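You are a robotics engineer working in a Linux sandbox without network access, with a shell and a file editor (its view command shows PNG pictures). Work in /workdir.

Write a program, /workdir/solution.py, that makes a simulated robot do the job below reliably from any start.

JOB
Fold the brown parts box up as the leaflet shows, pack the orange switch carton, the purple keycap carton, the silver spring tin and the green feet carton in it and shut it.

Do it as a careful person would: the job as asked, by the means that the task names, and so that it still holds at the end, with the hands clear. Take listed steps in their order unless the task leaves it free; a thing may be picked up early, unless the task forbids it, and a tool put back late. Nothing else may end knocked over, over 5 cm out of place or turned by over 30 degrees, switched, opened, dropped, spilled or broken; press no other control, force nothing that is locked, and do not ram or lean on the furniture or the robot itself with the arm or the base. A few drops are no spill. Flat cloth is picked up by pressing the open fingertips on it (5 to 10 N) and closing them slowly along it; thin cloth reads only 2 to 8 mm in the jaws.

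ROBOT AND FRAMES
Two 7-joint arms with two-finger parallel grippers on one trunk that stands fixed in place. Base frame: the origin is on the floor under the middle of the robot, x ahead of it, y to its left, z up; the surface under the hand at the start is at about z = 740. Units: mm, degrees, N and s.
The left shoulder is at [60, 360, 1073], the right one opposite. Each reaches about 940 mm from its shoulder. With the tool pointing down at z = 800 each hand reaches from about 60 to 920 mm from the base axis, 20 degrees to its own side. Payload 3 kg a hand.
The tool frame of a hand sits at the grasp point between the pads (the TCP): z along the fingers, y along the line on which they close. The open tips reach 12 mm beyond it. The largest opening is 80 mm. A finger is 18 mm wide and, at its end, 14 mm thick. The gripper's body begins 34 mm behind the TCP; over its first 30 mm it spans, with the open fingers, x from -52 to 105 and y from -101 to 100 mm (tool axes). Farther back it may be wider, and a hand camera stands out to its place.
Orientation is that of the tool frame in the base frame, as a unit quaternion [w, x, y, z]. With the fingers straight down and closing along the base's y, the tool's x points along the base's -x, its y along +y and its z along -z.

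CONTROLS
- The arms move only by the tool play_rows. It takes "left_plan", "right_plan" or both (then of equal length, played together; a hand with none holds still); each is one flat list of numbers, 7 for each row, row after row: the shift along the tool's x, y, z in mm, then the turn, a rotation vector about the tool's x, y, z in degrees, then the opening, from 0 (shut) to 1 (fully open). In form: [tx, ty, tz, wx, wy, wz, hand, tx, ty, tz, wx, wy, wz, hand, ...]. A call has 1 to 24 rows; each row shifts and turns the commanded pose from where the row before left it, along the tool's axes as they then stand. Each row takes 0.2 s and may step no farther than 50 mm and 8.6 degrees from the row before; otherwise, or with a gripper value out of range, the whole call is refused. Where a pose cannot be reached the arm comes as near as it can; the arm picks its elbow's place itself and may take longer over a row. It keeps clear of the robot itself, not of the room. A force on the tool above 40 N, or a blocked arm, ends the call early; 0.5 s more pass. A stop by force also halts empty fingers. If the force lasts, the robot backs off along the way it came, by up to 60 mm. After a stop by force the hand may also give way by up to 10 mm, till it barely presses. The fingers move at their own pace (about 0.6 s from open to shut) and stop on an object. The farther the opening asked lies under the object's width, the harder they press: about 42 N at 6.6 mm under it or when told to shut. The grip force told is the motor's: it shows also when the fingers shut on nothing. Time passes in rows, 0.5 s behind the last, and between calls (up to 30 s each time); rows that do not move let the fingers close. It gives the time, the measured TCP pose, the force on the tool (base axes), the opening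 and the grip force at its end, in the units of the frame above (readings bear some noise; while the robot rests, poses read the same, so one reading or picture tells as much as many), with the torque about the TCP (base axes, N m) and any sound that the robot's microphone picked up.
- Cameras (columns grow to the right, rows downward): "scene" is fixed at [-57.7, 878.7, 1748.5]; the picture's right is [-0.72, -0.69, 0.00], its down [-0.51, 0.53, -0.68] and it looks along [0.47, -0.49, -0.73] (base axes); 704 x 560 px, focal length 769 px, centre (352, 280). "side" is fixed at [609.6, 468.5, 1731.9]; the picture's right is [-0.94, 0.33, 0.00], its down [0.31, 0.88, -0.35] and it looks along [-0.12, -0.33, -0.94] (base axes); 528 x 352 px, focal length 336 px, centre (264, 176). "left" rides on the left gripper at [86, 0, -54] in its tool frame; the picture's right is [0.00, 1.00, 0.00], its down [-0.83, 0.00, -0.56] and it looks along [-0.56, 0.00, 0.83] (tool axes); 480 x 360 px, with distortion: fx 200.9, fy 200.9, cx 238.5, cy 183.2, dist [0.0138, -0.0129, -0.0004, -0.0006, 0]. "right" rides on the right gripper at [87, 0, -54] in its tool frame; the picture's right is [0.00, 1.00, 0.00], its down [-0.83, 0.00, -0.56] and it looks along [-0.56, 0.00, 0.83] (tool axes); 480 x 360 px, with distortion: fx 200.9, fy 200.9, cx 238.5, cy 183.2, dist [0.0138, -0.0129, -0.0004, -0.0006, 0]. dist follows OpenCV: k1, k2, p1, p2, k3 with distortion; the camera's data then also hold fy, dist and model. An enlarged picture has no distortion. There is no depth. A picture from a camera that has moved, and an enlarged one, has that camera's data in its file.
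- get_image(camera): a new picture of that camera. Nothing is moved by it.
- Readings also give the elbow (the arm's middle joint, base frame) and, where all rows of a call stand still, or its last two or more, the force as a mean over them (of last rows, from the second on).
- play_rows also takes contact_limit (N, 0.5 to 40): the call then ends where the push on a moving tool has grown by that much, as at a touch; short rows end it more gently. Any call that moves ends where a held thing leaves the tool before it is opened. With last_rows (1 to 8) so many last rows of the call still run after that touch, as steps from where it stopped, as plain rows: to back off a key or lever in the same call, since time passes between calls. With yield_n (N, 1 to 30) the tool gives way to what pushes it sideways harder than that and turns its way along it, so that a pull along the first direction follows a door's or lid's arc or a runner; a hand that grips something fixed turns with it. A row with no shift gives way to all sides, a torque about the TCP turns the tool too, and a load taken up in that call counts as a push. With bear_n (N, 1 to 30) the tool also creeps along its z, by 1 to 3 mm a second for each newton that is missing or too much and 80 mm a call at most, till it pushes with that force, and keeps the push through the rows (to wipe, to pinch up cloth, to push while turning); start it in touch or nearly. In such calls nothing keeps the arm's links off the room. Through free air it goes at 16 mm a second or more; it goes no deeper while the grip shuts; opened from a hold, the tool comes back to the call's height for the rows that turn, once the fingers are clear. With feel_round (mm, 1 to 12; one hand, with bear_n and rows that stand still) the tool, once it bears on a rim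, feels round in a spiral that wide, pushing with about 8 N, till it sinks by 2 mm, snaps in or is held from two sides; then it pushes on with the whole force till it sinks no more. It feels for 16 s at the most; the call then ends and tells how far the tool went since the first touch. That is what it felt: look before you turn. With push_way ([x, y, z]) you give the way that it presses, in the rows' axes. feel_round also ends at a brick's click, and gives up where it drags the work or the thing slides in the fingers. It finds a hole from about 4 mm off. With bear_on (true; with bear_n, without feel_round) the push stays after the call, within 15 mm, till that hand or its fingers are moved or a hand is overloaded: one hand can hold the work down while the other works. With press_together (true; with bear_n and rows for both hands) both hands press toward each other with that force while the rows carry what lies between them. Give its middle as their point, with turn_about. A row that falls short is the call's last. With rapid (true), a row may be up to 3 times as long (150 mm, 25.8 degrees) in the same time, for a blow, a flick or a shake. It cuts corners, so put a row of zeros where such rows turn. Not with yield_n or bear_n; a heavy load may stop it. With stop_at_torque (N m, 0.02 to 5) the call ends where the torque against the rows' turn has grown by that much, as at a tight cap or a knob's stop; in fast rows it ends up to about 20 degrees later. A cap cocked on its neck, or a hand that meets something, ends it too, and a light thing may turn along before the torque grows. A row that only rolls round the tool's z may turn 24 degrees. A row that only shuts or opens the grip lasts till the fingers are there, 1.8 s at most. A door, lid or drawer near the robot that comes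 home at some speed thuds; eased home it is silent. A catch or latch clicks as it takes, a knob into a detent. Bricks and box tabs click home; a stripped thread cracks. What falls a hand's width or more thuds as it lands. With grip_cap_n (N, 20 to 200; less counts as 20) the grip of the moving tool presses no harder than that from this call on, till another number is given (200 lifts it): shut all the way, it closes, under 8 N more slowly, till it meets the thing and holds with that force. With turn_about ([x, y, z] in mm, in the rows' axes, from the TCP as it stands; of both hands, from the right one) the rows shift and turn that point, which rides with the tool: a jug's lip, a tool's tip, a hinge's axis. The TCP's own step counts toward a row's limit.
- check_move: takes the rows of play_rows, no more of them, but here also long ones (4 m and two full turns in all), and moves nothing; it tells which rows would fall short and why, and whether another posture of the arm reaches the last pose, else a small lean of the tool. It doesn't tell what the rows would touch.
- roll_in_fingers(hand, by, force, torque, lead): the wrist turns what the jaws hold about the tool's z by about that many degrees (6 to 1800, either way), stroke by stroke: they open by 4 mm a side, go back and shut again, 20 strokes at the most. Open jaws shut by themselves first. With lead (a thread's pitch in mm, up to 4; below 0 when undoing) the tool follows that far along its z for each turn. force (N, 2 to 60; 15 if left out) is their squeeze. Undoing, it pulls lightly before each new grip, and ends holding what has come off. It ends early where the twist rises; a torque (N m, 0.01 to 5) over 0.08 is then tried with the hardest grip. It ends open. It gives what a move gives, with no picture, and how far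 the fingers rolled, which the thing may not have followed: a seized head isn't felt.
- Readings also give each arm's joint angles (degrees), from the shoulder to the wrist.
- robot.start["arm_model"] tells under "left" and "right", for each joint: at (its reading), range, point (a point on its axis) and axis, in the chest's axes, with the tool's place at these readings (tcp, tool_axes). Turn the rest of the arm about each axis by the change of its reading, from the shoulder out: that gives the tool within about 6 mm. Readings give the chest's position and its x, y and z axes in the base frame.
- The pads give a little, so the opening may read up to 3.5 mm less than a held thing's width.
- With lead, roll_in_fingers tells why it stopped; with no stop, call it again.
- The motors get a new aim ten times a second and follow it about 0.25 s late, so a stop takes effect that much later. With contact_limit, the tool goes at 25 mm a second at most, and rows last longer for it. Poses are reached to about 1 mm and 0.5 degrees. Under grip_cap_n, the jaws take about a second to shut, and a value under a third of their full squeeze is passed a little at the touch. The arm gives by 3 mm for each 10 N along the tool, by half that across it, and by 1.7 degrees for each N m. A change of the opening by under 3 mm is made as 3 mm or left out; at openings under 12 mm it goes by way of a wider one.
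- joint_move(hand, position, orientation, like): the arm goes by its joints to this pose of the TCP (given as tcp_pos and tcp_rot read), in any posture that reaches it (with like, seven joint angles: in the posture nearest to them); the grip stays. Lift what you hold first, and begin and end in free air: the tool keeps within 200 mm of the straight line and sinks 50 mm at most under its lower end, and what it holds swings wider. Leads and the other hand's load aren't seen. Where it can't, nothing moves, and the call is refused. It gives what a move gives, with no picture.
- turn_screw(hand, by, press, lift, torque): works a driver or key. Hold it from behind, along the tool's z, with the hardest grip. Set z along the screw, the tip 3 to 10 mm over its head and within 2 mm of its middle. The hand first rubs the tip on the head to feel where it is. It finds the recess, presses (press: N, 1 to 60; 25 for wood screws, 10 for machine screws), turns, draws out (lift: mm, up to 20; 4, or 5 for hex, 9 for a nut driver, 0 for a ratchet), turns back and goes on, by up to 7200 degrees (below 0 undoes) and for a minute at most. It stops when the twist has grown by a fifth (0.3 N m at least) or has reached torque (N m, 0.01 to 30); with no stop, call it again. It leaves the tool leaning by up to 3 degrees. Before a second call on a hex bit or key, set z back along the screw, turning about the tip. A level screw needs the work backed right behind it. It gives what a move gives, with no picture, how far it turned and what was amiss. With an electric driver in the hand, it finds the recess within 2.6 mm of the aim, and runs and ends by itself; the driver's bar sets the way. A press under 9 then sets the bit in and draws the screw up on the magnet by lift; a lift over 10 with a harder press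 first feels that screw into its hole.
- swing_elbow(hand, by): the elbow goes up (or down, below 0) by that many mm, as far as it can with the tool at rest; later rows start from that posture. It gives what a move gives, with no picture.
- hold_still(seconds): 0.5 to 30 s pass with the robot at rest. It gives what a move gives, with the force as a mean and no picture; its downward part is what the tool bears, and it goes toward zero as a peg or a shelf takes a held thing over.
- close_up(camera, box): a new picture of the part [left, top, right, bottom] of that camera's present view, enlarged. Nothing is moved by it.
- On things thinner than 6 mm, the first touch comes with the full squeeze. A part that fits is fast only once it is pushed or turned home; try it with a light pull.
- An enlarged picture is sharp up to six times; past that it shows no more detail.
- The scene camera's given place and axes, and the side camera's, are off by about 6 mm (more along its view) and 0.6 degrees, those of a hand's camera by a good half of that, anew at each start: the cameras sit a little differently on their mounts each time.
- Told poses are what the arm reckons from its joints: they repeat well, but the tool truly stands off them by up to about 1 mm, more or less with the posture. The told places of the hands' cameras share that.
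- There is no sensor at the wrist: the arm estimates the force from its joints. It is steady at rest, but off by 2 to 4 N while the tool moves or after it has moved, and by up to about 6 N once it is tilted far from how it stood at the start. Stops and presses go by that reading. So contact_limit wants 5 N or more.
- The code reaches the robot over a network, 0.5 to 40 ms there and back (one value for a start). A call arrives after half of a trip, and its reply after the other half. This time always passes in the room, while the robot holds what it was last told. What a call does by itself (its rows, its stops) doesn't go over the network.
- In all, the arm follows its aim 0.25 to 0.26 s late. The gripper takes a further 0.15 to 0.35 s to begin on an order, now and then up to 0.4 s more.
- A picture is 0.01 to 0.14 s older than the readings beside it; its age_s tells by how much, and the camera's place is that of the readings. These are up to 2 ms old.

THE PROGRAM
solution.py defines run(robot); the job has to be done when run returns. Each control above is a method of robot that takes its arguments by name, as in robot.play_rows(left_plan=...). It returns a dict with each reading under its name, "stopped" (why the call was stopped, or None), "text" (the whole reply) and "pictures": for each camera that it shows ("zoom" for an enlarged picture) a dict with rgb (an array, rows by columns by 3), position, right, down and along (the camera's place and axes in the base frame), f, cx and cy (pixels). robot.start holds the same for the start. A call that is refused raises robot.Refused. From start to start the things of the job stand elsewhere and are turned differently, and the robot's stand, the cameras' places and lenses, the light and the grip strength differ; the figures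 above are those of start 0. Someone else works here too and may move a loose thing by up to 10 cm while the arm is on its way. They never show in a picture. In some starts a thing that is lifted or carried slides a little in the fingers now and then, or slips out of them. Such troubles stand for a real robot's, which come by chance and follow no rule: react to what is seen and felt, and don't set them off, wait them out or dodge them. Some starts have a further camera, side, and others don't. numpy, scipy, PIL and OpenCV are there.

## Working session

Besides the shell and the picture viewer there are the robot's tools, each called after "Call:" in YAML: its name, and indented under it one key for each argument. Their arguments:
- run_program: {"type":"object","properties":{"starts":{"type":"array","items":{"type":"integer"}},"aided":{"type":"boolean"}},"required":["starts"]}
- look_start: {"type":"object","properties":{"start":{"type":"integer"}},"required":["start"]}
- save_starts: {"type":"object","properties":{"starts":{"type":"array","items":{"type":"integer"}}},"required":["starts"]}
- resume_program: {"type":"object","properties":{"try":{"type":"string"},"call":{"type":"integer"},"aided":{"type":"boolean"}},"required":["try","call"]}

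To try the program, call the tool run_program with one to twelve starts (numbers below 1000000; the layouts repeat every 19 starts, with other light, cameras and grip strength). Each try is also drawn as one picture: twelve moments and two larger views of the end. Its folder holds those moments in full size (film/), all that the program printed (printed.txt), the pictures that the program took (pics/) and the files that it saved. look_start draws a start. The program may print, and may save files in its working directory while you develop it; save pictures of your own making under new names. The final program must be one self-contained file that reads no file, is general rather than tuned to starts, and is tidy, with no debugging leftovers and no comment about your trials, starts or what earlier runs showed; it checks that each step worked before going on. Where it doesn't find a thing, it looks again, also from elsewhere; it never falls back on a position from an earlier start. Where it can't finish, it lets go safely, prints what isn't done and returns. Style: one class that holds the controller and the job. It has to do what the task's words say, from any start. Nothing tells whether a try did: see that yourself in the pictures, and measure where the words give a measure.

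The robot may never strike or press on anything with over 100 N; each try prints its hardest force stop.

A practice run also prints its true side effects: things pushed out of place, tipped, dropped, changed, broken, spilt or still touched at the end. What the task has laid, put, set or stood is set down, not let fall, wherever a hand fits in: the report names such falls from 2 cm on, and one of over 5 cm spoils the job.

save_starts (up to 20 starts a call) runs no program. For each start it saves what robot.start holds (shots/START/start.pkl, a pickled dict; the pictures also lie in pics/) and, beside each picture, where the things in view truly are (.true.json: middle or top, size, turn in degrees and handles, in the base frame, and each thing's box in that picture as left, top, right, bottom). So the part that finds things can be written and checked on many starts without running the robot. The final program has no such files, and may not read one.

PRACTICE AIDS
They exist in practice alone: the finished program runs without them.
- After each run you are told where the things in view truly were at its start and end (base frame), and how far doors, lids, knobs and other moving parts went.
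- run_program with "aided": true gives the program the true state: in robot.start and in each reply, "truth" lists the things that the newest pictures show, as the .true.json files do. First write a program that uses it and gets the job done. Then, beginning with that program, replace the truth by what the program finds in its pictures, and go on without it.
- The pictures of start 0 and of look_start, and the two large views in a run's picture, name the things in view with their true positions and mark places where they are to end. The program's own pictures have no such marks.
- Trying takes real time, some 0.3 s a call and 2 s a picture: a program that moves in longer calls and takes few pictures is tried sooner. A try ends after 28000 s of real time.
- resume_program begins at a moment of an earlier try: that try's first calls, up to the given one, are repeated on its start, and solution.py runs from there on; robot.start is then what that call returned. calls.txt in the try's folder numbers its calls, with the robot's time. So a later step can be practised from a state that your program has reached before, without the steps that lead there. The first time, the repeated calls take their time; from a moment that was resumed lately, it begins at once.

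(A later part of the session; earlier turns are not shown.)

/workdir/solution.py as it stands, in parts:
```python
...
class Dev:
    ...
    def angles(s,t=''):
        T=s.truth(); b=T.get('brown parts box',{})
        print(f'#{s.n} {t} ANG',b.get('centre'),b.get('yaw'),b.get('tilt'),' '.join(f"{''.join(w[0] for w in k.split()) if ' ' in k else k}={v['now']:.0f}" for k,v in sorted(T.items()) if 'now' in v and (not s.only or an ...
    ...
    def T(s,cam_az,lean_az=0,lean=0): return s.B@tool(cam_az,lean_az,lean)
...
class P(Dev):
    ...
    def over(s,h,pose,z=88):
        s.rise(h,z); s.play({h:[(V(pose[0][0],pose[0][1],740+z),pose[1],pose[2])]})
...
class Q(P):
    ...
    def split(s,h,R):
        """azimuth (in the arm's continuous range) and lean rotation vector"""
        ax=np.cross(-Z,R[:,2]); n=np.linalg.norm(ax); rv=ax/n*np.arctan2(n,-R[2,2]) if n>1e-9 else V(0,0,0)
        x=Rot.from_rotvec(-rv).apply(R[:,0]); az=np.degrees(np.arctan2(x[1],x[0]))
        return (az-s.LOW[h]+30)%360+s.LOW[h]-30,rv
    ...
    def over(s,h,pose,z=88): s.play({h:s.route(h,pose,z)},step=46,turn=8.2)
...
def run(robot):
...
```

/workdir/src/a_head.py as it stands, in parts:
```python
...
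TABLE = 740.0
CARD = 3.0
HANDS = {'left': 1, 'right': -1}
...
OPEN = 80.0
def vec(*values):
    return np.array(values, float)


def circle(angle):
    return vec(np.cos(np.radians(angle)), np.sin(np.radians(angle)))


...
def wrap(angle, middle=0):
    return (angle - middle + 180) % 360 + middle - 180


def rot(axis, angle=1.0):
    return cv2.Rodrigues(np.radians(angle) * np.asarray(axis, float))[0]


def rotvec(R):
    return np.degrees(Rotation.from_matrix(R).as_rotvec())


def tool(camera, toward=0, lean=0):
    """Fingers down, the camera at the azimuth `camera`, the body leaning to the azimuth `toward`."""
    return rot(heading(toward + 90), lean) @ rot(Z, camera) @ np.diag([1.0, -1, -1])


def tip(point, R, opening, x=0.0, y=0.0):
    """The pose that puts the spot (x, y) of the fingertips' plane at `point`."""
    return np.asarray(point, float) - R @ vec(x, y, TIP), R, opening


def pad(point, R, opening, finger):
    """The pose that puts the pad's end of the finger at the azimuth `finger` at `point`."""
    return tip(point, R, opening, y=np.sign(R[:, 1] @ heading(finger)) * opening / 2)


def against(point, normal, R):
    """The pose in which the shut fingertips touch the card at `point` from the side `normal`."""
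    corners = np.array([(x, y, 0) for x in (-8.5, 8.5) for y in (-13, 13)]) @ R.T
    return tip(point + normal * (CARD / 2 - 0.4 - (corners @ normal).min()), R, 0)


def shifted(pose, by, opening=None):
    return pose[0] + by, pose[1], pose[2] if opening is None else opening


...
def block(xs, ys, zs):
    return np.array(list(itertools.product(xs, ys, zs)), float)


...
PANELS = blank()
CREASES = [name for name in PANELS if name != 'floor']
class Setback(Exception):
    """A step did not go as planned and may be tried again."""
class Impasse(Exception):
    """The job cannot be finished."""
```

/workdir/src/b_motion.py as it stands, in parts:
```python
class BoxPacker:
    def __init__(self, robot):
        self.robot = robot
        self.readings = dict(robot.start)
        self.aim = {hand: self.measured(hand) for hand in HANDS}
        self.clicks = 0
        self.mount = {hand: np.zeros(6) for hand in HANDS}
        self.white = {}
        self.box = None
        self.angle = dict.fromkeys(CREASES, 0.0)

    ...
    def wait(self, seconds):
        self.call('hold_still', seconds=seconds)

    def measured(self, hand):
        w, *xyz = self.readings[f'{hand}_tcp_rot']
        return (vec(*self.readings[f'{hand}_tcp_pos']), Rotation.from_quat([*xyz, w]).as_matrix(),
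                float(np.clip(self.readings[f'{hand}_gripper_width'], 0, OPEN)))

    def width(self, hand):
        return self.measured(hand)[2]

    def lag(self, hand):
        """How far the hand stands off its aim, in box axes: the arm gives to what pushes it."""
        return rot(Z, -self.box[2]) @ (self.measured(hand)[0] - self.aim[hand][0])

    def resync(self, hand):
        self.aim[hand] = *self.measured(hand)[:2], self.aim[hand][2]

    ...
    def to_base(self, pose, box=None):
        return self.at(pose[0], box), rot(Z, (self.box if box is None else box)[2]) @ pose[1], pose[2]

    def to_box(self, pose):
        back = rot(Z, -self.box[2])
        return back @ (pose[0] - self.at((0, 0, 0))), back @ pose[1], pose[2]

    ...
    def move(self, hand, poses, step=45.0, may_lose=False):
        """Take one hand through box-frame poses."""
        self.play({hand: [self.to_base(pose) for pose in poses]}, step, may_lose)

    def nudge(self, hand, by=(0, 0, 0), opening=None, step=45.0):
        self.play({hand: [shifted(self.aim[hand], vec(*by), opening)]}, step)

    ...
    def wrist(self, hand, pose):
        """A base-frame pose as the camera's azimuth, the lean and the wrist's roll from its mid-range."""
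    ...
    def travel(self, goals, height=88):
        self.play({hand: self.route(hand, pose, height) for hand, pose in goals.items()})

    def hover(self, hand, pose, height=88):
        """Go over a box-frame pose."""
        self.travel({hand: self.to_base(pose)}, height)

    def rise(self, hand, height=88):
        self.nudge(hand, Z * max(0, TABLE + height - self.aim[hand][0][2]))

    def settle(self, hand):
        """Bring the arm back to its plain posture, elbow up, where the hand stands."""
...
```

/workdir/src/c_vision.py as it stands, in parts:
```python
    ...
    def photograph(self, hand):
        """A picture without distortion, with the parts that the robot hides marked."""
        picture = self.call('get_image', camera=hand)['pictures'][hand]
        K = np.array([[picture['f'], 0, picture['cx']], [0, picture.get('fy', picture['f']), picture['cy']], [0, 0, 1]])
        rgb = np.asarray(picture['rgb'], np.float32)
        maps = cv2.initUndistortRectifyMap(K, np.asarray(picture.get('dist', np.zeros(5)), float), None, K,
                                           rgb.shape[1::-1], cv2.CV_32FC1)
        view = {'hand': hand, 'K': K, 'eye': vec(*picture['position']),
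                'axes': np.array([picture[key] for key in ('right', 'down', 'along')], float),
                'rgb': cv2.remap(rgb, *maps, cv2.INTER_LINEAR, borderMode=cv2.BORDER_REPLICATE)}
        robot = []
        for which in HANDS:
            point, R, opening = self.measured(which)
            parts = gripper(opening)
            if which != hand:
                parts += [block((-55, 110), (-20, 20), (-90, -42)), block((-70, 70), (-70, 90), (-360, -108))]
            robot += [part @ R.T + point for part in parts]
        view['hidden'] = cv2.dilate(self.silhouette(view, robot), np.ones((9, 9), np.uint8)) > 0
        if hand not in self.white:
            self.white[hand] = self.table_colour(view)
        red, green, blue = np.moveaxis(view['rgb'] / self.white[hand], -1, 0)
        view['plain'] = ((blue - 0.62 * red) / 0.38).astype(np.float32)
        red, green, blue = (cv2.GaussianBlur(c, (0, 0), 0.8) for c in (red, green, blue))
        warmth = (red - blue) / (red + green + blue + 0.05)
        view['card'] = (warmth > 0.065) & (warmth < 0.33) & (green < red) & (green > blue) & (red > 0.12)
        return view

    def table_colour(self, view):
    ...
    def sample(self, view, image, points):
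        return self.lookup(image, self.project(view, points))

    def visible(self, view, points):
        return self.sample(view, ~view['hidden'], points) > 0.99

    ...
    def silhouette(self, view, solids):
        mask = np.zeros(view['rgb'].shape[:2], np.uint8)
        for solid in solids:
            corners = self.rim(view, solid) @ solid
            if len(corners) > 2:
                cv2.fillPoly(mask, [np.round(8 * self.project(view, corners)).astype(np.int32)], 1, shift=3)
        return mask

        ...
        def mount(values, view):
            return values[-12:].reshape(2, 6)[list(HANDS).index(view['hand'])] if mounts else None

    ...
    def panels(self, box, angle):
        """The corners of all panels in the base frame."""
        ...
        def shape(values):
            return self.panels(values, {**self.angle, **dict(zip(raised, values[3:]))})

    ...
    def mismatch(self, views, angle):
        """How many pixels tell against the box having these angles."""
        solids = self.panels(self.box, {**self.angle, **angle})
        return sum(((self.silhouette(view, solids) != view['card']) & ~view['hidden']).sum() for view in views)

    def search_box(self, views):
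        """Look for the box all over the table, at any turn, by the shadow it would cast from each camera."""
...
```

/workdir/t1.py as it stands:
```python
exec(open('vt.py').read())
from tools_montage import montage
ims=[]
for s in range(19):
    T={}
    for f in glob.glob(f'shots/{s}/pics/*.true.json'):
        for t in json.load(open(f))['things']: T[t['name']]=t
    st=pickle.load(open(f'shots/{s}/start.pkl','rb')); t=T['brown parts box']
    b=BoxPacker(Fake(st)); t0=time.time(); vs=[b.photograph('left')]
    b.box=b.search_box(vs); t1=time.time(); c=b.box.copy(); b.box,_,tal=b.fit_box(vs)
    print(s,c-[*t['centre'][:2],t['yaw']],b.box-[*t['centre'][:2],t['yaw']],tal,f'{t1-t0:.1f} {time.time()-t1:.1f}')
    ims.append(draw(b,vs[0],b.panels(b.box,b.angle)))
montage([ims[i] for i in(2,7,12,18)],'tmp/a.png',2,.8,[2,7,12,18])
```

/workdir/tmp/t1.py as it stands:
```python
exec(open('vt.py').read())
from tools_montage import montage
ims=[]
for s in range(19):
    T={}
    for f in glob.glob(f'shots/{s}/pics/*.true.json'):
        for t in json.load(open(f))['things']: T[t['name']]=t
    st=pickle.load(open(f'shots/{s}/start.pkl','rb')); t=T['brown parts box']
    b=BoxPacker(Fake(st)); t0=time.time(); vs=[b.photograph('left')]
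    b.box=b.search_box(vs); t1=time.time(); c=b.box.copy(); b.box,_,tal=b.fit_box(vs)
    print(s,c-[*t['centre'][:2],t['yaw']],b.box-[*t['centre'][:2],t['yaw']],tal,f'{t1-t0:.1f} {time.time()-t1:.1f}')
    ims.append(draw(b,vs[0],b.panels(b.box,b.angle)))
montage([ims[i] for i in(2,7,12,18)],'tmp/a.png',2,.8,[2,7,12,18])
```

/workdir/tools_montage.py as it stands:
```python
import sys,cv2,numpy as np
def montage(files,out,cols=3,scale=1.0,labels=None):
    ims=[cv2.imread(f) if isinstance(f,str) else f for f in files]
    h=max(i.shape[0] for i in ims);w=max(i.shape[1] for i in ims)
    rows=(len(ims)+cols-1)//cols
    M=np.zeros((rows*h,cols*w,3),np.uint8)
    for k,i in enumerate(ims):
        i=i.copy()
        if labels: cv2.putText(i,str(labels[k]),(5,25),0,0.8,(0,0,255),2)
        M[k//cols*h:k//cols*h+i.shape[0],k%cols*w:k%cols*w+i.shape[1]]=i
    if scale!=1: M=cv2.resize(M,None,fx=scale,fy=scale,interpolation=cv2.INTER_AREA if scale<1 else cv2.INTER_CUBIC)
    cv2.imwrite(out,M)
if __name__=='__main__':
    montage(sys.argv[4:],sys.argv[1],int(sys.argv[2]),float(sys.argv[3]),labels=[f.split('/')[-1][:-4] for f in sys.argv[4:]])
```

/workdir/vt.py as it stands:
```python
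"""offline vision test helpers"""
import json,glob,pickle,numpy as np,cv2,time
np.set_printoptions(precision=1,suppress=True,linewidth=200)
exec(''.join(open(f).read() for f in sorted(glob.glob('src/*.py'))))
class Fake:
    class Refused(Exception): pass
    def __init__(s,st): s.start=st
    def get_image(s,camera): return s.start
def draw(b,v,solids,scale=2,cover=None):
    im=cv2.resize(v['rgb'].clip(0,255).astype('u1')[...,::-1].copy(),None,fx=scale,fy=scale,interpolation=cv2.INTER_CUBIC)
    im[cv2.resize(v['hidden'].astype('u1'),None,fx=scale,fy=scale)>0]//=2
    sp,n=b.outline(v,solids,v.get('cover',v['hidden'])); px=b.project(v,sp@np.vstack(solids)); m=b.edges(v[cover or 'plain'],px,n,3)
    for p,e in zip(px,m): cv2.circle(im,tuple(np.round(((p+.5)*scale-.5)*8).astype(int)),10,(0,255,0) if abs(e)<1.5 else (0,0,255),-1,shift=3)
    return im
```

```bash
cd /workdir && rm t1.py && cat > src/d_watch.py <<'EOF'

    # ---------------------------------------------------------------- keeping track of the box

    def lookout(self, hand, middle=None, camera=90, toward=90, lean=15, offset=(0, 190)):
        """A pose high on the hand's own side from which its camera sees the box; given for the left hand."""
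        side = HANDS[hand]
        x, y = np.clip(self.at((0, 45, 0))[:2] if middle is None else middle, (420, 60), (620, 330))
        return vec(x + offset[0], y + side * offset[1], TABLE + 230), tool(side * camera, side * toward, lean), OPEN

    def look(self, **how):
        self.travel({hand: self.lookout(hand, **how) for hand in HANDS}, 130)
        return [self.photograph(hand) for hand in HANDS]

    def stand_aside(self, hand):
        self.travel({hand: (vec(420, 200 + 420 * HANDS[hand], TABLE + 230), tool(180), OPEN)}, 130)

    def survey(self):
        """Find the flat blank, and from it the errors of the cameras' mounts and the free part of the table."""
        for middle in ((520, 200), (520, 200), (460, 60), (600, 330), (600, 60), (460, 330)):
            views = self.look(middle=middle)
            self.box = self.search_box(views)
            for hand in HANDS:
                self.settle(hand)
            views = (self.look() + self.look(camera=180, toward=60, lean=25, offset=(-30, 140))
                     + self.look(camera=0, toward=130, lean=30, offset=(20, 140)))
            values, tally = self.fit(views, lambda values: self.panels(values, self.angle),
                                     [*self.box, *np.zeros(12)], [20, 20, 5, *[4, 4, 4, 0.5, 0.5, 0.5] * 2],
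                                     reaches=(14, 9, 6, 4, 3, 3), mounts=True)
            if (tally[:, 0] > 0.6 * tally[:, 1] + 20).all():
                self.box = values[:3]
                self.measure_table(views)
                return
            self.mount = {hand: np.zeros(6) for hand in HANDS}
        raise Impasse('the flat blank was not found')

    def measure_table(self, views):
        """Where the table's front edge is, and how near the leaflet and the tray come."""
        xs, ys = np.arange(150, 1000, 5), np.arange(-400, 520, 5)
        spots = block(xs, ys, [TABLE]).reshape(len(xs), len(ys), 3)
        taken, blue = np.zeros((2, *spots.shape[:2]), bool)
        for view in views:
            rgb = self.sample(view, view['rgb'], spots) / self.white[view['hand']]
            warmth = (rgb[..., 0] - rgb[..., 2]) / (rgb.sum(-1) + 0.05)
            own = cv2.dilate(self.silhouette(view, self.panels(self.box, self.angle)), np.ones((9, 9), np.uint8))
            seen = self.visible(view, spots) & (self.sample(view, own, spots) == 0)
            taken |= seen & ((np.abs(warmth) > 0.08) | (rgb.max(-1) < 0.35))
            blue |= seen & (warmth < -0.15) & (rgb[..., 2] > 0.2)
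        taken, blue = (cv2.morphologyEx(m.astype(np.uint8), cv2.MORPH_OPEN, np.ones((3, 3))) > 0 for m in (taken, blue))
        across = (taken & ~blue)[:, (ys > 40) & (ys < 400)].T
        self.edge = np.percentile([xs[row & (xs < 480)].max(initial=150) for row in across], 75)
        self.leaflet = np.percentile([xs[row & (xs > self.edge + 400)].min(initial=1000) for row in across], 15) - 25
        self.tray = ys[blue[(xs > self.edge) & (xs < self.leaflet)].any(0) & (ys < 200)].max(initial=-100)

    def inspect(self, worked=()):
        """Look at the box from both sides and update its place and its angles, above all those just worked on."""
        for middle in (None, None, (520, 200), (460, 60), (600, 330)):
            views = self.look(middle=middle)
            for attempt in range(3):
                if attempt == 1:
                    self.box = self.search_box(views)
                self.box = self.fit_box(views, (15, 15, 6), (16, 10, 6, 3))[0]
                for name in worked if attempt < 2 else CREASES:
                    self.angle[name] = min(range(0, 121, 5), key=lambda a: self.mismatch(views, {name: a})
                                           + abs(a - self.angle[name]))
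                self.box, angle, (found, sought) = self.fit_box(views, reaches=(5, 3, 3))
                if found > 0.7 * sought + 40:
                    self.angle.update(angle)
                    for hand in HANDS:
                        self.settle(hand)
                    return
        raise Impasse('the box was lost from sight')

    def approach(self, hand, pose, height=88):
        """Go over a box-frame pose and make sure from there that the box has stayed in its place."""
        self.hover(hand, pose, height)
        box, _, (found, sought) = self.fit_box([self.photograph(hand)], (1, 1, 0.3), (5, 3, 3))
        if sought > 30 and (found < 0.45 * sought or np.linalg.norm(box - self.box) > 4):
            raise Setback('the box has moved')

    def achieve(self, what, done, work, tries=4):
        """Repeat a step, which gives the panels it works on, until the box is seen to be as `done` asks."""
        for _ in range(tries):
            if done():
                return
            before = dict(self.angle)
            try:
                work()
            except Setback as why:
                print(f'{what}: {why}')
                self.let_go()
            self.inspect([name for name in CREASES if self.angle[name] != before[name]])
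        if not done():
            raise Impasse(f'could not {what}')

    def let_go(self):
        """Open the fingers where they are and lift both hands clear, the left one first."""
        for hand in HANDS:
            for by, opening in ((0, max(self.width(hand), min(OPEN, self.width(hand) + 14))), (15, None), (70, None)):
                try:
                    if self.aim[hand][0][2] < TABLE + 225 or not by:
                        self.nudge(hand, by * Z, opening, step=10)
                except Setback as why:
                    print(f'while letting go: {why}')
            self.resync(hand)
EOF
cat > src/e_fold.py <<'EOF'

    # ---------------------------------------------------------------- holding and moving the box

    def strain(self, hand, pose):
        """How near a base-frame pose comes to the limits of the arm; over 0 it is hardly within them."""
        reach = np.linalg.norm(pose[0] - 310 * pose[1][:, 2] - vec(60, 360 * HANDS[hand], 1073))
        return max(reach - 780, 300 - reach, 3 * (abs(self.wrist(hand, pose)[2]) - 155))

    @staticmethod
    def pinning(x, y):
        """The pose in which the fingertips touch the flat card at (x, y), leaning away from its middle."""
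        outward = 0 if x > 0 else 180
        return tip((x, y, CARD + 2.2), tool(outward, outward, 15), 48)

    def pin(self, hand, pose):
        self.approach(hand, pose)
        self.move(hand, [shifted(pose, 4 * Z)])
        self.move(hand, [shifted(pose, -0.5 * Z)], 1)
        self.move(hand, [shifted(pose, -10 * Z)], 2)

    def unpin(self, hand, height=88):
        self.nudge(hand, 14 * Z, step=3)
        self.rise(hand, height)

    @staticmethod
    def on_side(s, tilt, y=0, lean=0, camera=270):
        """The pose that pinches the side wall at s, which stands at the angle `tilt`."""
        out, up = 25 * circle(tilt)
        return tip((s * (96.5 + out), y, CARD / 2 + up), rot(Y, s * (90 - tilt)) @ tool(camera, 90, lean), 0)

    @staticmethod
    def on_front(camera=0):
        return tip((0, -58.2, 27), tool(camera), 0)

    def pinch(self, hand, pose, thickness=CARD, opening=48, press=0):
        """Come down along the fingers round a wall, grip it and press it down by `press`."""
        back = shifted(pose, -35 * pose[1][:, 2], opening)
        self.approach(hand, back)
        self.move(hand, [back, shifted(pose, 0, opening)], 25)
        self.move(hand, [pose])
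        if not max(0.6, thickness - 4) < self.width(hand) < thickness + 4:
            raise Setback('the fingers missed the card')
        if press:
            self.move(hand, [shifted(pose, -press * Z)], 1.5)

    def unpinch(self, hand, opening=40, press=0):
        if press:
            self.nudge(hand, press * Z)
        self.nudge(hand, opening=opening)
        self.nudge(hand, -40 * self.aim[hand][1][:, 2])
        self.rise(hand)

    def is_at(self, place):
        return np.abs(self.box[:2] - place[:2]).max() < 15 and abs(wrap(self.box[2] - place[2])) < 6

    def slide(self, place, grips, thickness):
        """Slide the box toward a place by the (hand, pose) that gets it farthest, clear of leaflet and tray."""
        middle = vec(0, 45, 0)
        a, b = self.at(middle), self.at(middle, place)
        stations = []
        for t in np.linspace(0, 1, 31):
            yaw = self.box[2] + t * wrap(place[2] - self.box[2])
            box = vec(*(a + (b - a) * t - rot(Z, yaw) @ middle)[:2], yaw)
            corners = np.vstack(self.panels(box, self.angle))
            dodge = vec(min(0, self.leaflet - corners[:, 0].max()), max(0, self.tray + 12 - corners[:, 1].min()), 0)
            stations.append(box + dodge * min(1, 6 * t))

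        def within_reach(grip):
            hand, pose = grip
            return list(itertools.takewhile(lambda box: self.strain(hand, self.to_base(pose, box)) < 0, stations))

        hand, pose = grip = max(grips, key=lambda grip: len(within_reach(grip)))
        way = within_reach(grip)
        if len(way) < 2:
            raise Impasse('the box is out of reach')
        self.stand_aside(other(hand))
        self.pinch(hand, pose, thickness)
        self.play({hand: [self.to_base(shifted(pose, 3 * Z), box) for box in way]}, 15)
        self.box = way[-1]
        self.unpinch(hand, press=-3)

    def slide_by_side(self, place):
        sides = [(name, s) for name, s in (('left', -1), ('right', 1)) if self.angle[f'{name} side'] > 60]
        self.slide(place, [(hand, self.on_side(s, self.angle[f'{name} side'], camera=camera))
                           for name, s in sides for hand in (name, other(name)) for camera in (270, 90)], CARD)

    def slide_by_front(self, place):
        self.slide(place, [(hand, self.on_front(camera)) for hand in ('right', 'left') for camera in (0, 180)], 10)

    # ---------------------------------------------------------------- folding

    def stand_up(self, names):
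        """Raise and crease one of these flat panels, with the hands in the roles that give them most room."""
        def room(role):
            name, worker, camera = role
            s, y, length = self.layout(name)
            edge = vec(s * (abs(PANELS[name][1][0]) + length), y, 0)
            outward = 90 - 90 * s
            work = [self.to_base(pose) for pose in (pad(edge + s * 45 * X, tool(camera), OPEN, outward),
                                                    tip(edge, tool(outward, outward, 15), 0),
                                                    tip((s * 75, y, 25), tool(outward, outward, 15), 0))]
            hold = [self.to_base(self.pinning(-s * x, y)) for x in (68, 30)]
            arms = [np.linspace((60, 360 * HANDS[hand]), (pose[0] - 310 * pose[1][:, 2])[:2], 20)
                    for hand, pose in ((worker, work[2]), (other(worker), hold[1]))]
            apart = np.linalg.norm(arms[0][:, None] - arms[1], axis=2).min()
            strain = max([self.strain(worker, pose) for pose in work] + [self.strain(other(worker), p) for p in hold])
            landing = self.at(edge + s * 20 * X)
            crowded = max(0, self.edge + 10 - landing[0], self.tray + 15 - landing[1], landing[0] + 60 - self.leaflet)
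            return (apart - 10 * max(0, strain) - 0.1 * max(strain, -100) - 10 * crowded + 2 * self.angle[name]
                    - 60 * self.tried.count(role[:2]) - 0.1 * abs(self.wrist(worker, work[0])[2]))

        name, worker, camera = max(itertools.product(names, HANDS, (270, 90)), key=room)
        self.tried.append((name, worker))
        s, y, length = self.layout(name)
        holder, flat = other(worker), self.angle[name] < 28
        self.angle[name] = 80 if 'side' in name else 90
        self.hover(worker, tip((s * 230, y, 0), tool(camera if flat else 90 - 90 * s), OPEN), 130)
        if flat:
            self.pin(holder, self.pinning(-s * 68, y))
            self.lift_edge(worker, name, camera)
            self.unpin(holder, 30)
        self.pin(holder, self.pinning(-s * 30, min(y, 170)))
        self.crease(worker, name)
        self.unpin(holder)

    @staticmethod
    def layout(name):
        """For a side or a wing: the sign of its X, the Y at which it is worked, and its length."""
        _, crease, _, corners = PANELS[name]
        return np.sign(crease[0]), 0 if 'side' in name else 182, 49.5 if 'side' in name else 40.5

    def lift_edge(self, hand, name, camera):
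        """Press a pad against the edge of a flat panel and carry the edge up round its crease, twice."""
        s, y, length = self.layout(name)
        outward, crease = 90 - 90 * s, vec(PANELS[name][1][0], y, 0)

        def at(out, up, lean=2.5, opening=OPEN):
            return pad(crease + vec(s * out, 0, up), tool(camera, outward, lean), opening, outward)

        def arc(radius, angles, **how):
            return [at(radius * circle(a)[0], table + radius * circle(a)[1], **how) for a in angles]

        self.approach(hand, at(length + 45, 0))
        self.move(hand, [at(length + 6, 15), at(length + 6, 5)])
        self.move(hand, [at(length + 6, -1.5)], 1)
        table = self.lag(hand)[2] - 1.5
        radius = length - 4.5
        self.move(hand, [at(length + 6, table - 1), at(radius, table - 1)], 1)
        radius -= np.clip(1.3 * (4.8 - s * self.lag(hand)[0]), 0, 4)
        self.move(hand, [at(radius, table + up) for up in (-1, -1, 1, 3)] + arc(radius, range(8, 41, 4)), 5)
        narrow = {'lean': 6, 'opening': 44}
        self.move(hand, [at(length + 7, 30)] + [at(length + 7, up, **narrow) for up in (30, 30, 8)], 8)
        radius = length - 5.5
        self.move(hand, [at(out, table + 3, **narrow) for out in (length + 6, length, radius)]
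                  + arc(radius, range(8, 81, 4), **narrow), 3)
        self.wait(4)
        self.move(hand, arc(radius + 3, (70, 60, 50), **narrow) + [at(length + 5, 0.7 * length, **narrow)], 8)
        self.hover(hand, at(length + 70, 0, opening=0))

    def crease(self, hand, name):
        """Push a raised panel well past upright and hold it there, so that it springs back to upright."""
        s, y, length = self.layout(name)
        radius, peak = (37, 140) if 'side' in name else (31, 154)
        out, crease = s * X, vec(PANELS[name][1][0], y + 4, CARD / 2)
        R = tool(90 - 90 * s, 90 - 90 * s, 15)

        def swing(angles):
            return [against(crease + radius * (c * out + n * Z), n * out - c * Z, R) for c, n in map(circle, angles)]

        start = against(crease + (length + 2) * out + 0.4 * length * Z, out, R)
        self.hover(hand, shifted(start, 60 * out))
        self.move(hand, [shifted(start, 10 * out + 25 * Z), start])
        self.move(hand, swing(np.linspace(38, peak, 16)), 6)
        self.wait(7)
        self.move(hand, swing(np.linspace(peak, 75, 10)), 10)
        self.rise(hand)

    def fold_ears(self, side):
        """Pinch each ear of a side and turn it in round its crease, while the other hand holds the other side."""
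        s, holder = -HANDS[side], other(side)
        c, n = circle(83)
        up, inward = vec(s * c, 0, n), vec(-s * n, 0, c)

        def at(t, angle, opening=0, back=0):
            along = t * Y * circle(angle)[0] + inward * circle(angle)[1]
            R = np.column_stack([-along, np.cross(up, along), -up])
            return tip(vec(s * 96.5, t * 58, CARD / 2) + 39 * along + (32 + back) * up, R, opening)

        self.pinch(holder, self.on_side(-s, 77), press=3)
        for t, name in ((-1, f'{side} front ear'), (1, f'{side} back ear')):
            start = self.angle[name]
            if start < 65:
                self.pinch(side, at(t, start), opening=32)
                self.angle[name] = 85
                self.move(side, [at(t, a) for a in np.linspace(start, 145, 19)[1:]])
                self.wait(8)
                self.move(side, [at(t, a) for a in np.linspace(145, 85, 9)[1:]])
                self.unpinch(side, 28)
        self.unpinch(holder, press=3)

    def start_front_wall(self):
        """Tip the box over its front crease for a while, so that the front wall stands up a little after."""
        pose = self.on_side(1, 88, lean=20)
        crease = PANELS['front wall'][1]
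        way = [(crease + rot(X, a) @ (pose[0] - crease), rot(X, a) @ pose[1], 0) for a in np.linspace(0, 59, 13)]
        self.pinch('right', pose)
        self.angle['front wall'] = 30
        self.move('right', way[1:], 20)
        self.wait(8)
        self.move('right', way[-2::-1], 20)
        self.unpinch('right')

    def lock_front_wall(self):
        """Roll front wall, wall top and inner wall over the ears with one finger, then squeeze the tabs home."""
        def straddle(y, z, opening, lean=0):
            return pad((50, y, z), tool(0, 270, lean), opening, 90)

        def rolled(total, off=0):
            def way(angle):
                return circle(180 - angle)

            wall = np.interp(total, [28, 60, 100, 130, 150], [28, 48, 70, 84, 89])
            radius = np.interp(total, [28, 60, 100, 130, 160, 190, 215, 270], [26, 33, 36, 32, 31, 34, 39, 41])
            lean, normal = np.interp(total, [190, 250], [25, 0]), -way(total + 90)
            y, z = (vec(-61.5, 1.5) + 49.3 * way(wall) + 6.7 * way((wall + total) / 2) + radius * way(total)
                    + normal * (off + 1.5 + max(0, -13.5 * circle(lean) @ normal)))
            return straddle(y, z, 48 if total < 190 else min(48, (y + 65) / circle(lean)[0]), lean)

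        bent = min(230, sum(self.angle[name] for name in ('front wall', 'wall top', 'inner wall')))
        self.pinch('left', self.on_side(-1, 88, y=10, lean=30), press=3)
        entry = [straddle(y, 32, 48, 25) for y in (-180, -160)] if bent < 50 else [rolled(bent, 25), rolled(bent, 8)]
        self.approach('right', entry[0], 88 if bent < 50 else 130)
        self.angle.update({'front wall': 89.5, 'wall top': 76, 'inner wall': 103, 'left side': 89, 'right side': 89})
        self.clicks = 0
        self.move('right', entry)
        self.move('right', [rolled(total) for total in range(max(40, int(bent)), 246, 5)], 5, may_lose=True)
        for depth in (0, 2, 4):
            for pose in (straddle(-40, 9, 26), straddle(-43, 6, 22), straddle(-58, 4, 0), straddle(-53, 2 - depth, 10)):
                self.move('right', [pose] * 4, 3, may_lose=True)
            if self.clicks > 1:
                break
        self.move('right', [straddle(-44, 14, 28)], 4, may_lose=True)
        self.unpinch('left', press=3)
        self.hover('left', self.to_box(self.lookout('left')))
        self.rise('right')

    @staticmethod
    def on_lid(back, lid, along=113):
        """The point so far along the lid when back wall and lid are folded by these angles."""
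        return vec(0, *(vec(61.5, 1.5) + 49 * circle(back) + along * circle(back + lid)))

    def crease_flap(self):
        """Tip the box so that the flap is in the air, take it between the fingers and turn it over."""
        grip, nose = self.on_front(), vec(0, -63, 0)

        def tipped(t, point):
            return nose + rot(X, 50 * t) @ (point - nose) + 75 * min(1, 1.3 * t) * Z

        def carry(t):
            return tipped(t, grip[0]), rot(X, 50 * t) @ grip[1], 0

        def bite(t, lid, flap, opening=0, back=0, span=161):
            crease = tipped(t, vec(-45, 61.5, 1.5)) + span * vec(0, *circle(lid))
            return tip(crease + (24 + back) * vec(0, *circle(flap)), tool(180, 90, 90 - flap), opening)

        lid = 47.5 + self.angle['back wall'] + 0.7 * self.angle['lid']
        flap = 47 + sum(self.angle[name] for name in ('back wall', 'lid', 'lid flap'))
        self.stand_aside('left')
        self.pinch('right', grip, 10, 40)
        self.angle.update({'back wall': 11, 'lid': 7, 'lid flap': 60})
        self.move('right', [carry(t) for t in np.linspace(0, 1, 12)[1:]], 20)
        way = np.linspace(1, 0, 14)[1:]
        self.hover('left', bite(1, lid, flap, OPEN, 70, 162), 330)
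        self.move('left', [bite(1, lid, flap, OPEN, back, 162) for back in (70, 0)], 20)
        self.move('left', [bite(1, lid, flap, span=162)])
        if self.width('left') < 0.6:
            self.move('left', [bite(1, lid, flap, OPEN, back, 162) for back in (0, 0, 0, 70)])
            self.stand_aside('left')
            self.move('right', [carry(t) for t in way], 20)
            raise Setback('the fingers missed the flap')
        self.play({'right': [self.to_base(carry(t)) for t in way],
                   'left': [self.to_base(bite(t, 62 + (lid - 62) * t, 90 + (flap - 90) * t)) for t in way]}, 48)
        self.wait(4)
        self.move('left', [bite(0, a, np.interp(a, [8, 25], [115, 90])) for a in np.linspace(58, 8, 14)])
        self.wait(5)
        self.move('left', [bite(0, a, np.interp(a, [8, 16], [115, 80])) for a in np.linspace(9, 16, 6)])
        self.unpinch('left')
        self.unpinch('right')

    def fold(self):
        def standing(*names, least):
            return lambda: all(self.angle[name] > least for name in names)

        def bring(place, slide):
            self.achieve('slide the box into place', lambda: self.is_at(place), lambda: slide(place))

        sides = ['left side', 'right side']
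        place = vec(min(max(490, self.edge + 175), self.leaflet - 265), max(200, self.tray + 180), -90)
        self.achieve('raise a side', lambda: max(self.angle[name] for name in sides) > 70,
                     lambda: self.stand_up(sides), 6)
        for name in sides:
            bring(place, self.slide_by_side)
            self.achieve(f'raise the {name}', standing(name, least=70), lambda: self.stand_up([name]))
        for side in HANDS:
            bring(place, self.slide_by_side)
            self.achieve(f'fold the {side} ears in', standing(f'{side} front ear', f'{side} back ear', least=64),
                         lambda: self.fold_ears(side))
        self.achieve('start the front wall', standing('front wall', least=22), self.start_front_wall)
        bring(place, self.slide_by_side)
        self.achieve('lock the front wall', standing('front wall', 'inner wall', least=80), self.lock_front_wall)
        for name in ('left lid wing', 'right lid wing'):
            bring(vec(max(455, self.edge + 85), max(180, self.tray + 175), -90), self.slide_by_front)
            self.achieve(f'raise the {name}', standing(name, least=84), lambda: self.stand_up([name]))
        bring(vec(max(500, self.edge + 140), max(150, self.tray + 135), -25), self.slide_by_front)
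        self.achieve('crease the flap', standing('lid flap', least=40), self.crease_flap)
EOF
python3 - <<'EOF'
import re
p='/workdir/src/a_head.py'; s=open(p).read()
s=s.replace("def circle(angle):","def other(hand):\n    return 'right' if hand == 'left' else 'left'\n\n\ndef circle(angle):")
open(p,'w').write(s)
p='/workdir/src/b_motion.py'; s=open(p).read()
s=s.replace("        self.box = None\n","        self.edge = self.leaflet = self.tray = None\n        self.tried = []\n        self.box = None\n")
open(p,'w').write(s)
EOF
cat > dev/wrap.py <<'EOF'


# ---- development wrapper
import builtins, pickle, sys, traceback
np.set_printoptions(precision=1, suppress=True, linewidth=200)
LOG = open('log.txt', 'w')
def print(*a): builtins.print(f'#{D.n if D else 0}', *a, file=LOG, flush=True)
D = None
def short(n): return ''.join(w[0] for w in n.split()) if ' ' in n else n
class Dev(BoxPacker):
    n = 0; k = 0
    def call(s, control, **a):
        s.n += 1; r = super().call(control, **a)
        if r.get('heard'): print('HEARD', r['heard'])
        if control == 'get_image':
            for t in r.get('truth', []):
                name = t['name'].replace('brown parts box ', ''); old = s.T.get(name)
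                if old and 'now' not in t and 'brown' not in t['name'] and np.linalg.norm(vec(*t['centre']) - old['centre']) > 6: print('MOVED', name, old['centre'], t['centre'], t.get('yaw'), t.get('tilt'))
                s.T[name] = t
        return r
    def true_box(s):
        b = s.T.get('brown parts box')
        if not b: return vec(0, 0, 0), {}
        return vec(*b['centre'][:2], b['yaw']), {n: s.T[n]['now'] for n in CREASES if n in s.T}
    def photograph(s, hand):
        v = super().photograph(hand); s.k += 1; s.last_k = s.k
        keep = {k: (v[k].round().astype('u1') if k == 'rgb' else v[k]) for k in ('hand', 'K', 'eye', 'axes', 'rgb', 'hidden')}
        pickle.dump((keep, s.T, s.state()), open(f'v{s.k:03d}.pkl', 'wb'))
        return v
    def state(s): return {k: v for k, v in vars(s).items() if k not in ('robot', 'readings', 'T')}
    def report(s, t):
        b, a = s.true_box(); e = s.box - b; e[2] = wrap(e[2])
        ch = [f"{short(n)}={a[n]:.0f}/{s.angle[n]:.0f}" for n in a if abs(a[n] - s.shown.get(n, 0)) > 3 or abs(a[n] - s.angle[n]) > 8]
        s.shown = {**s.shown, **a}
        print(f"t{s.readings['time']:.0f} v{s.k} {t} box {s.box} err {e} {s.tal}", *ch)
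    def fit_box(s, *a, **k):
        r = super().fit_box(*a, **k); s.tal = r[2]; s.fitted = r[0]; return r
    def survey(s):
        super().survey(); s.report('survey'); print('table', s.edge, s.leaflet, s.tray, 'mount', s.mount['left'], s.mount['right'])
    def inspect(s, *a):
        super().inspect(*a); s.report('insp')
        open('states.txt', 'a').write(f'{s.n} ' + repr({k: getattr(s, k) for k in KEEP}).replace('np.float64', 'float').replace('np.int64', 'int').replace('\n', '') + '\n')
    def approach(s, hand, *a, **k):
        try: super().approach(hand, *a, **k)
        finally:
            d = s.fitted - s.box
            if VERB or s.tal[0] < .6 * s.tal[1] or np.linalg.norm(d) > 1.5 or s.tal[1] <= 30: print('  appr', hand[0], f'v{s.k}', d, s.tal)
    def pinch(s, hand, *a, **k):
        try: super().pinch(hand, *a, **k)
        finally:
            if VERB: print('  pinch', hand[0], s.width(hand), s.lag(hand))
    def lift_edge(s, hand, name, camera):
        print('  lift', hand, name, camera); super().lift_edge(hand, name, camera)
    def play(s, ways, *a, **k):
        super().play(ways, *a, **k)
        for h in ways:
            p, R, _ = s.measured(h); e = np.linalg.norm(rotvec(R.T @ s.aim[h][1])); d = p - s.aim[h][0]
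            if e > 2.5 or np.linalg.norm(d[:2]) > 7 or not -5 < d[2] < 14: print('  OFF', h[0], sys._getframe(2).f_code.co_name, d, f'{e:.1f}')
KEEP = ('box', 'angle', 'mount', 'white', 'edge', 'leaflet', 'tray')
VERB = 0
def start(robot, state=None):
    global D
    D = Dev(robot); D.T = {}; D.shown = {}; D.tal = ''
    if state: vars(D).update(eval(state, {'array': np.array, 'float32': np.float32}))
    return D
EOF
cat > m.sh <<'EOF'
#!/bin/bash
# m.sh "python body of run()"  -> dev build
cat src/*.py dev/wrap.py > solution.py; printf 'def run(robot):\n    %s\n' "$1" >> solution.py; python3 -m py_compile solution.py
EOF
chmod +x m.sh; cat > lg.sh <<'EOF'
#!/bin/bash
for d in $(ls -d runs/* | sort -t/ -k2 -n | tail -${1:-1}); do echo "== $d"; cut -c1-${2:-150} $d/log.txt; tail -2 $d/printed.txt | cut -c1-200; done
EOF
./m.sh "globals()['VERB']=1; d=start(robot); d.survey(); d.fold()"
```

```text
(no output)
```

Call:
run_program:
  starts: [4]
  aided: true

```text
start 4: the program crashed; ended at 306 s after 194 calls; force stops 0; side effects: none; picture: runs/063_start4/film.png
truly, at the start (base frame, mm): brown parts box middle [554.0, 134.0, 741.0], turned -78.0 degrees; orange switch carton middle [437.0, -211.0, 754.0], turned 50.0 degrees; brown parts box inside top [556.0, 134.0, 743.0], turned -78.0 degrees; purple keycap carton middle [558.0, -193.0, 753.0], turned 43.0 degrees; silver spring tin middle [490.0, -266.0, 753.0], turned 47.0 degrees; green feet carton middle [505.0, -137.0, 753.0], turned 53.0 degrees; teal t-shirt middle [529.0, -536.0, 786.0], its own corners (two of the hem, then the upper outer ends) [[627.0, -579.0, 742.0], [595.0, -560.0, 741.0], [626.0, -496.0, 770.0], [625.0, -510.0, 744.0]], the middle of its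 top edge [470.0, -515.0, 819.0], 12% lying open; brown parts box left back ear middle [614.0, 270.0, 741.0], turned to 0.0 degrees (shut 90.0, open 0.0); brown parts box left lid wing middle [699.0, 276.0, 741.0], turned to 0.0 degrees (shut 90.0, open 0.0); brown parts box back wall middle [639.0, 151.0, 741.0], turned to -0.0 degrees (shut 90.0, open 0.0); brown parts box lid middle [718.0, 167.0, 741.0], turned to -0.0 degrees (shut 90.0, open 0.0); blue order tray middle [496.0, -204.0, 746.0], turned 47.0 degrees; brown parts box left side middle [530.0, 253.0, 741.0], turned to 0.0 degrees (shut 90.0, open 0.0); brown parts box lid flap middle [793.0, 183.0, 741.0], turned to 0.0 degrees (shut 90.0, open 0.0); brown parts box right lid wing middle [743.0, 60.0, 741.0], turned to 0.0 degrees (shut 90.0, open 0.0); brown parts box right back ear middle [663.0, 33.0, 741.0], turned to 0.0 degrees (shut 90.0, open 0.0)
truly, at the end (base frame, mm): brown parts box middle [494.0, 202.0, 742.0], turned -90.0 degrees; orange switch carton middle [437.0, -211.0, 754.0], turned 50.0 degrees; brown parts box inside top [496.0, 202.0, 743.0], turned -90.0 degrees; purple keycap carton middle [558.0, -193.0, 753.0], turned 43.0 degrees; silver spring tin middle [490.0, -266.0, 753.0], turned 47.0 degrees; green feet carton middle [505.0, -137.0, 753.0], turned 53.0 degrees; brown parts box left back ear middle [580.0, 303.0, 766.0], turned to -0.9 degrees (shut 90.0, open 0.0); brown parts box right back ear middle [580.0, 100.0, 765.0], turned to -0.8 degrees (shut 90.0, open 0.0); brown parts box right side middle [495.0, 100.0, 766.0], turned to 77.0 degrees (shut 90.0, open 0.0); brown parts box left side middle [494.0, 302.0, 766.0], turned to 80.8 degrees (shut 90.0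, open 0.0); brown parts box right front ear middle [407.0, 99.0, 765.0], turned to -0.8 degrees (shut 90.0, open 0.0); brown parts box left front ear middle [406.0, 302.0, 766.0], turned to -0.9 degrees (shut 90.0, open 0.0); brown parts box left lid wing middle [664.0, 313.0, 742.0], turned to 0.0 degrees (shut 90.0, open 0.0); brown parts box right lid wing middle [665.0, 93.0, 742.0], turned to 0.5 degrees (shut 90.0, open 0.0); brown parts box back wall middle [581.0, 202.0, 742.0], turned to -0.0 degrees (shut 90.0, open 0.0); blue order tray middle [496.0, -204.0, 746.0], turned 47.0 degrees
truly, parts that move: brown parts box left back ear turns from 90 (shut) to 0 (open) degrees: 0 at the start, -7.1 to 0 on the way, -0.9 at the end; brown parts box left lid wing turns from 90 (shut) to 0 (open) degrees: 0 at the start, 0 to 0 on the way, 0 at the end; brown parts box back wall turns from 90 (shut) to 0 (open) degrees: -0 at the start, -0 to 0.2 on the way, -0 at the end; brown parts box lid turns from 90 (shut) to 0 (open) degrees: -0 at the start, -0 to -0 on the way, -0 at the end; brown parts box left side turns from 90 (shut) to 0 (open) degrees: 0 at the start, 0 to 138 on the way, 80.8 at the end; brown parts box lid flap turns from 90 (shut) to 0 (open) degrees: 0 at the start, 0 to 0 on the way, -0 at the end; brown parts box right lid wing turns from 90 (shut) to 0 (open) degrees: 0 at the start, 0 to 0.6 on the way, 0.5 at the end; brown parts box right back ear turns from 90 (shut) to 0 (open) degrees: 0 at the start, -8.1 to 0.4 on the way, -0.8 at the end
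Traceback (most recent call last):
  File "solution.py", line 957, in run
    globals()['VERB']=1; d=start(robot); d.survey(); d.fold()
                                                     ~~~~~~^^
  File "solution.py", line 881, in fold
    self.achieve(f'fold the {side} ears in', standing(f'{side} front ear', f'{side} back ear', least=64),
    ~~~~~~~~~~~~^^^^^^^^^^^^^^^^^^^^^^^^^^^^^^^^^^^^^^^^^^^^^^^^^^^^^^^^^^^^^^^^^^^^^^^^^^^^^^^^^^^^^^^^^
  File "solution.py", line 564, in achieve
    raise Impasse(f'could not {what}')
<run_path>.Impasse: could not fold the left ears in
```

```bash
cd /workdir && ./lg.sh | head -34
```

```text
== runs/063_start4
#15 t18 v8 survey box [554.6 133.6 -78.4] err [ 0.6 -0.4 -0.4] 
#15 table 295.0 870.0 -75 mount [1.6 0.1 3.3 0.3 0.1 0.3] [-1.8  0.8 -1.   0.3 -0.1  0.5]
#19   appr r v9 [-0.8  1.  -0.1] [169 240]
#22   lift left left side 270
#24   appr l v10 [0.2 0.5 0. ] [ 96 190]
#38   appr r v11 [ 0.7 -1.3  0.1] [104 157]
#54 t100 v13 insp box [556.6 133.6 -78.6] err [ 0.6 -0.4  0.4] [715 742] ls=81/87
#57   appr l v14 [-0.   0.4  0.1] [108 178]
#59   pinch l 2.7 [ 0.3  0.3 -0.1]
#70 t125 v16 insp box [489.7 200.3 -89.9] err [-0.3  0.3  0.1] [695 747]
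#73   appr l v17 [-0.3  0.4 -0. ] [128 268]
#76   lift right right side 270
#78   appr r v18 [ 0.5 -0.3  0.1] [ 93 199]
#92   appr l v19 [ 0.5 -0.2  0.1] [ 90 201]
#92 raise the right side: the box has moved
#103 t183 v21 insp box [490.7 201.3 -89.8] err [0.7 0.3 0.2] [620 719] rs=44/42
#106   appr l v22 [-0.3 -0.1  0.1] [ 95 202]
#122 t215 v24 insp box [491.4 201.  -89.5] err [ 0.4 -1.   0.5] [718 779] rs=81/85
#124   appr r v25 [ 0.  -0.1  0.1] [167 197]
#127   pinch r 2.7 [-0.2  0.   3. ]
#129   appr l v26 [-0.2  0.1  0.1] [ 49 123]
#129   pinch l 32.4 [ 0.2 -0.4  0.6]
#129 fold the left ears in: the box has moved
#140 t238 v28 insp box [492.5 200.9 -89.5] err [ 0.5 -0.1  0.5] [722 779] rs=77/82
#142   appr r v29 [ 0.2 -0.8  0.2] [160 196]
#145   pinch r 2.7 [-0.4  0.2  3. ]
#147   appr l v30 [-0.7  0.1  0. ] [ 49 111]
#147   pinch l 32.4 [-0.6 -0.4  0.1]
#147 fold the left ears in: the box has moved
#158 t260 v32 insp box [493.4 201.1 -89.6] err [0.4 0.1 0.4] [722 779]
#160   appr r v33 [-0.4 -0.6  0.2] [145 185]
#163   pinch r 2.7 [-0.3  0.4  2.9]
#165   appr l v34 [-0.9  0.1  0. ] [ 49 110]
```

```bash
cd /workdir && cat >> vt.py <<'EOF'
from tools_montage import montage
class B2(BoxPacker):
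    def __init__(s): pass
def load(run,k):
    d=glob.glob(f'runs/{run:03d}_start*')[0] if isinstance(run,int) else run
    v,T,st=pickle.load(open(f'{d}/v{k:03d}.pkl','rb')); b=B2(); vars(b).update(st); v['rgb']=v['rgb'].astype('f4'); b.T=T
    b.classify(v); return b,v
def truth(b):
    t=b.T['brown parts box']; return vec(*t['centre'][:2],t['yaw']),{n:b.T[n]['now'] for n in CREASES if n in b.T}
def show(run,ks,cols=2,sc=.75,fit=True):
    ims=[]
    for k in ks:
        b,v=load(run,k)
        if fit: b.box,a,t=b.fit_box([v],(1,1,.3),(5,3,3)); b.angle.update(a)
        ims.append(draw(b,v,b.panels(b.box,b.angle)))
    montage(ims,'tmp/a.png',cols,sc,list(ks))
EOF
python3 - <<'EOF'
p='/workdir/src/c_vision.py'; s=open(p).read()
s=s.replace("""            self.white[hand] = self.table_colour(view)
        red, green, blue = np.moveaxis(view['rgb'] / self.white[hand], -1, 0)
""","""            self.white[hand] = self.table_colour(view)
        return self.classify(view)

    def classify(self, view):
        \"\"\"Add two maps: 'plain' is 1 on the table and 0 on card in any shade, 'card' marks the brown pixels.\"\"\"
        red, green, blue = np.moveaxis(view['rgb'] / self.white[view['hand']], -1, 0)
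""")
open(p,'w').write(s)
EOF
python3 -c "
exec(open('vt.py').read()); show(63,[10,19,26,23])"
```

```text
(no output)
```

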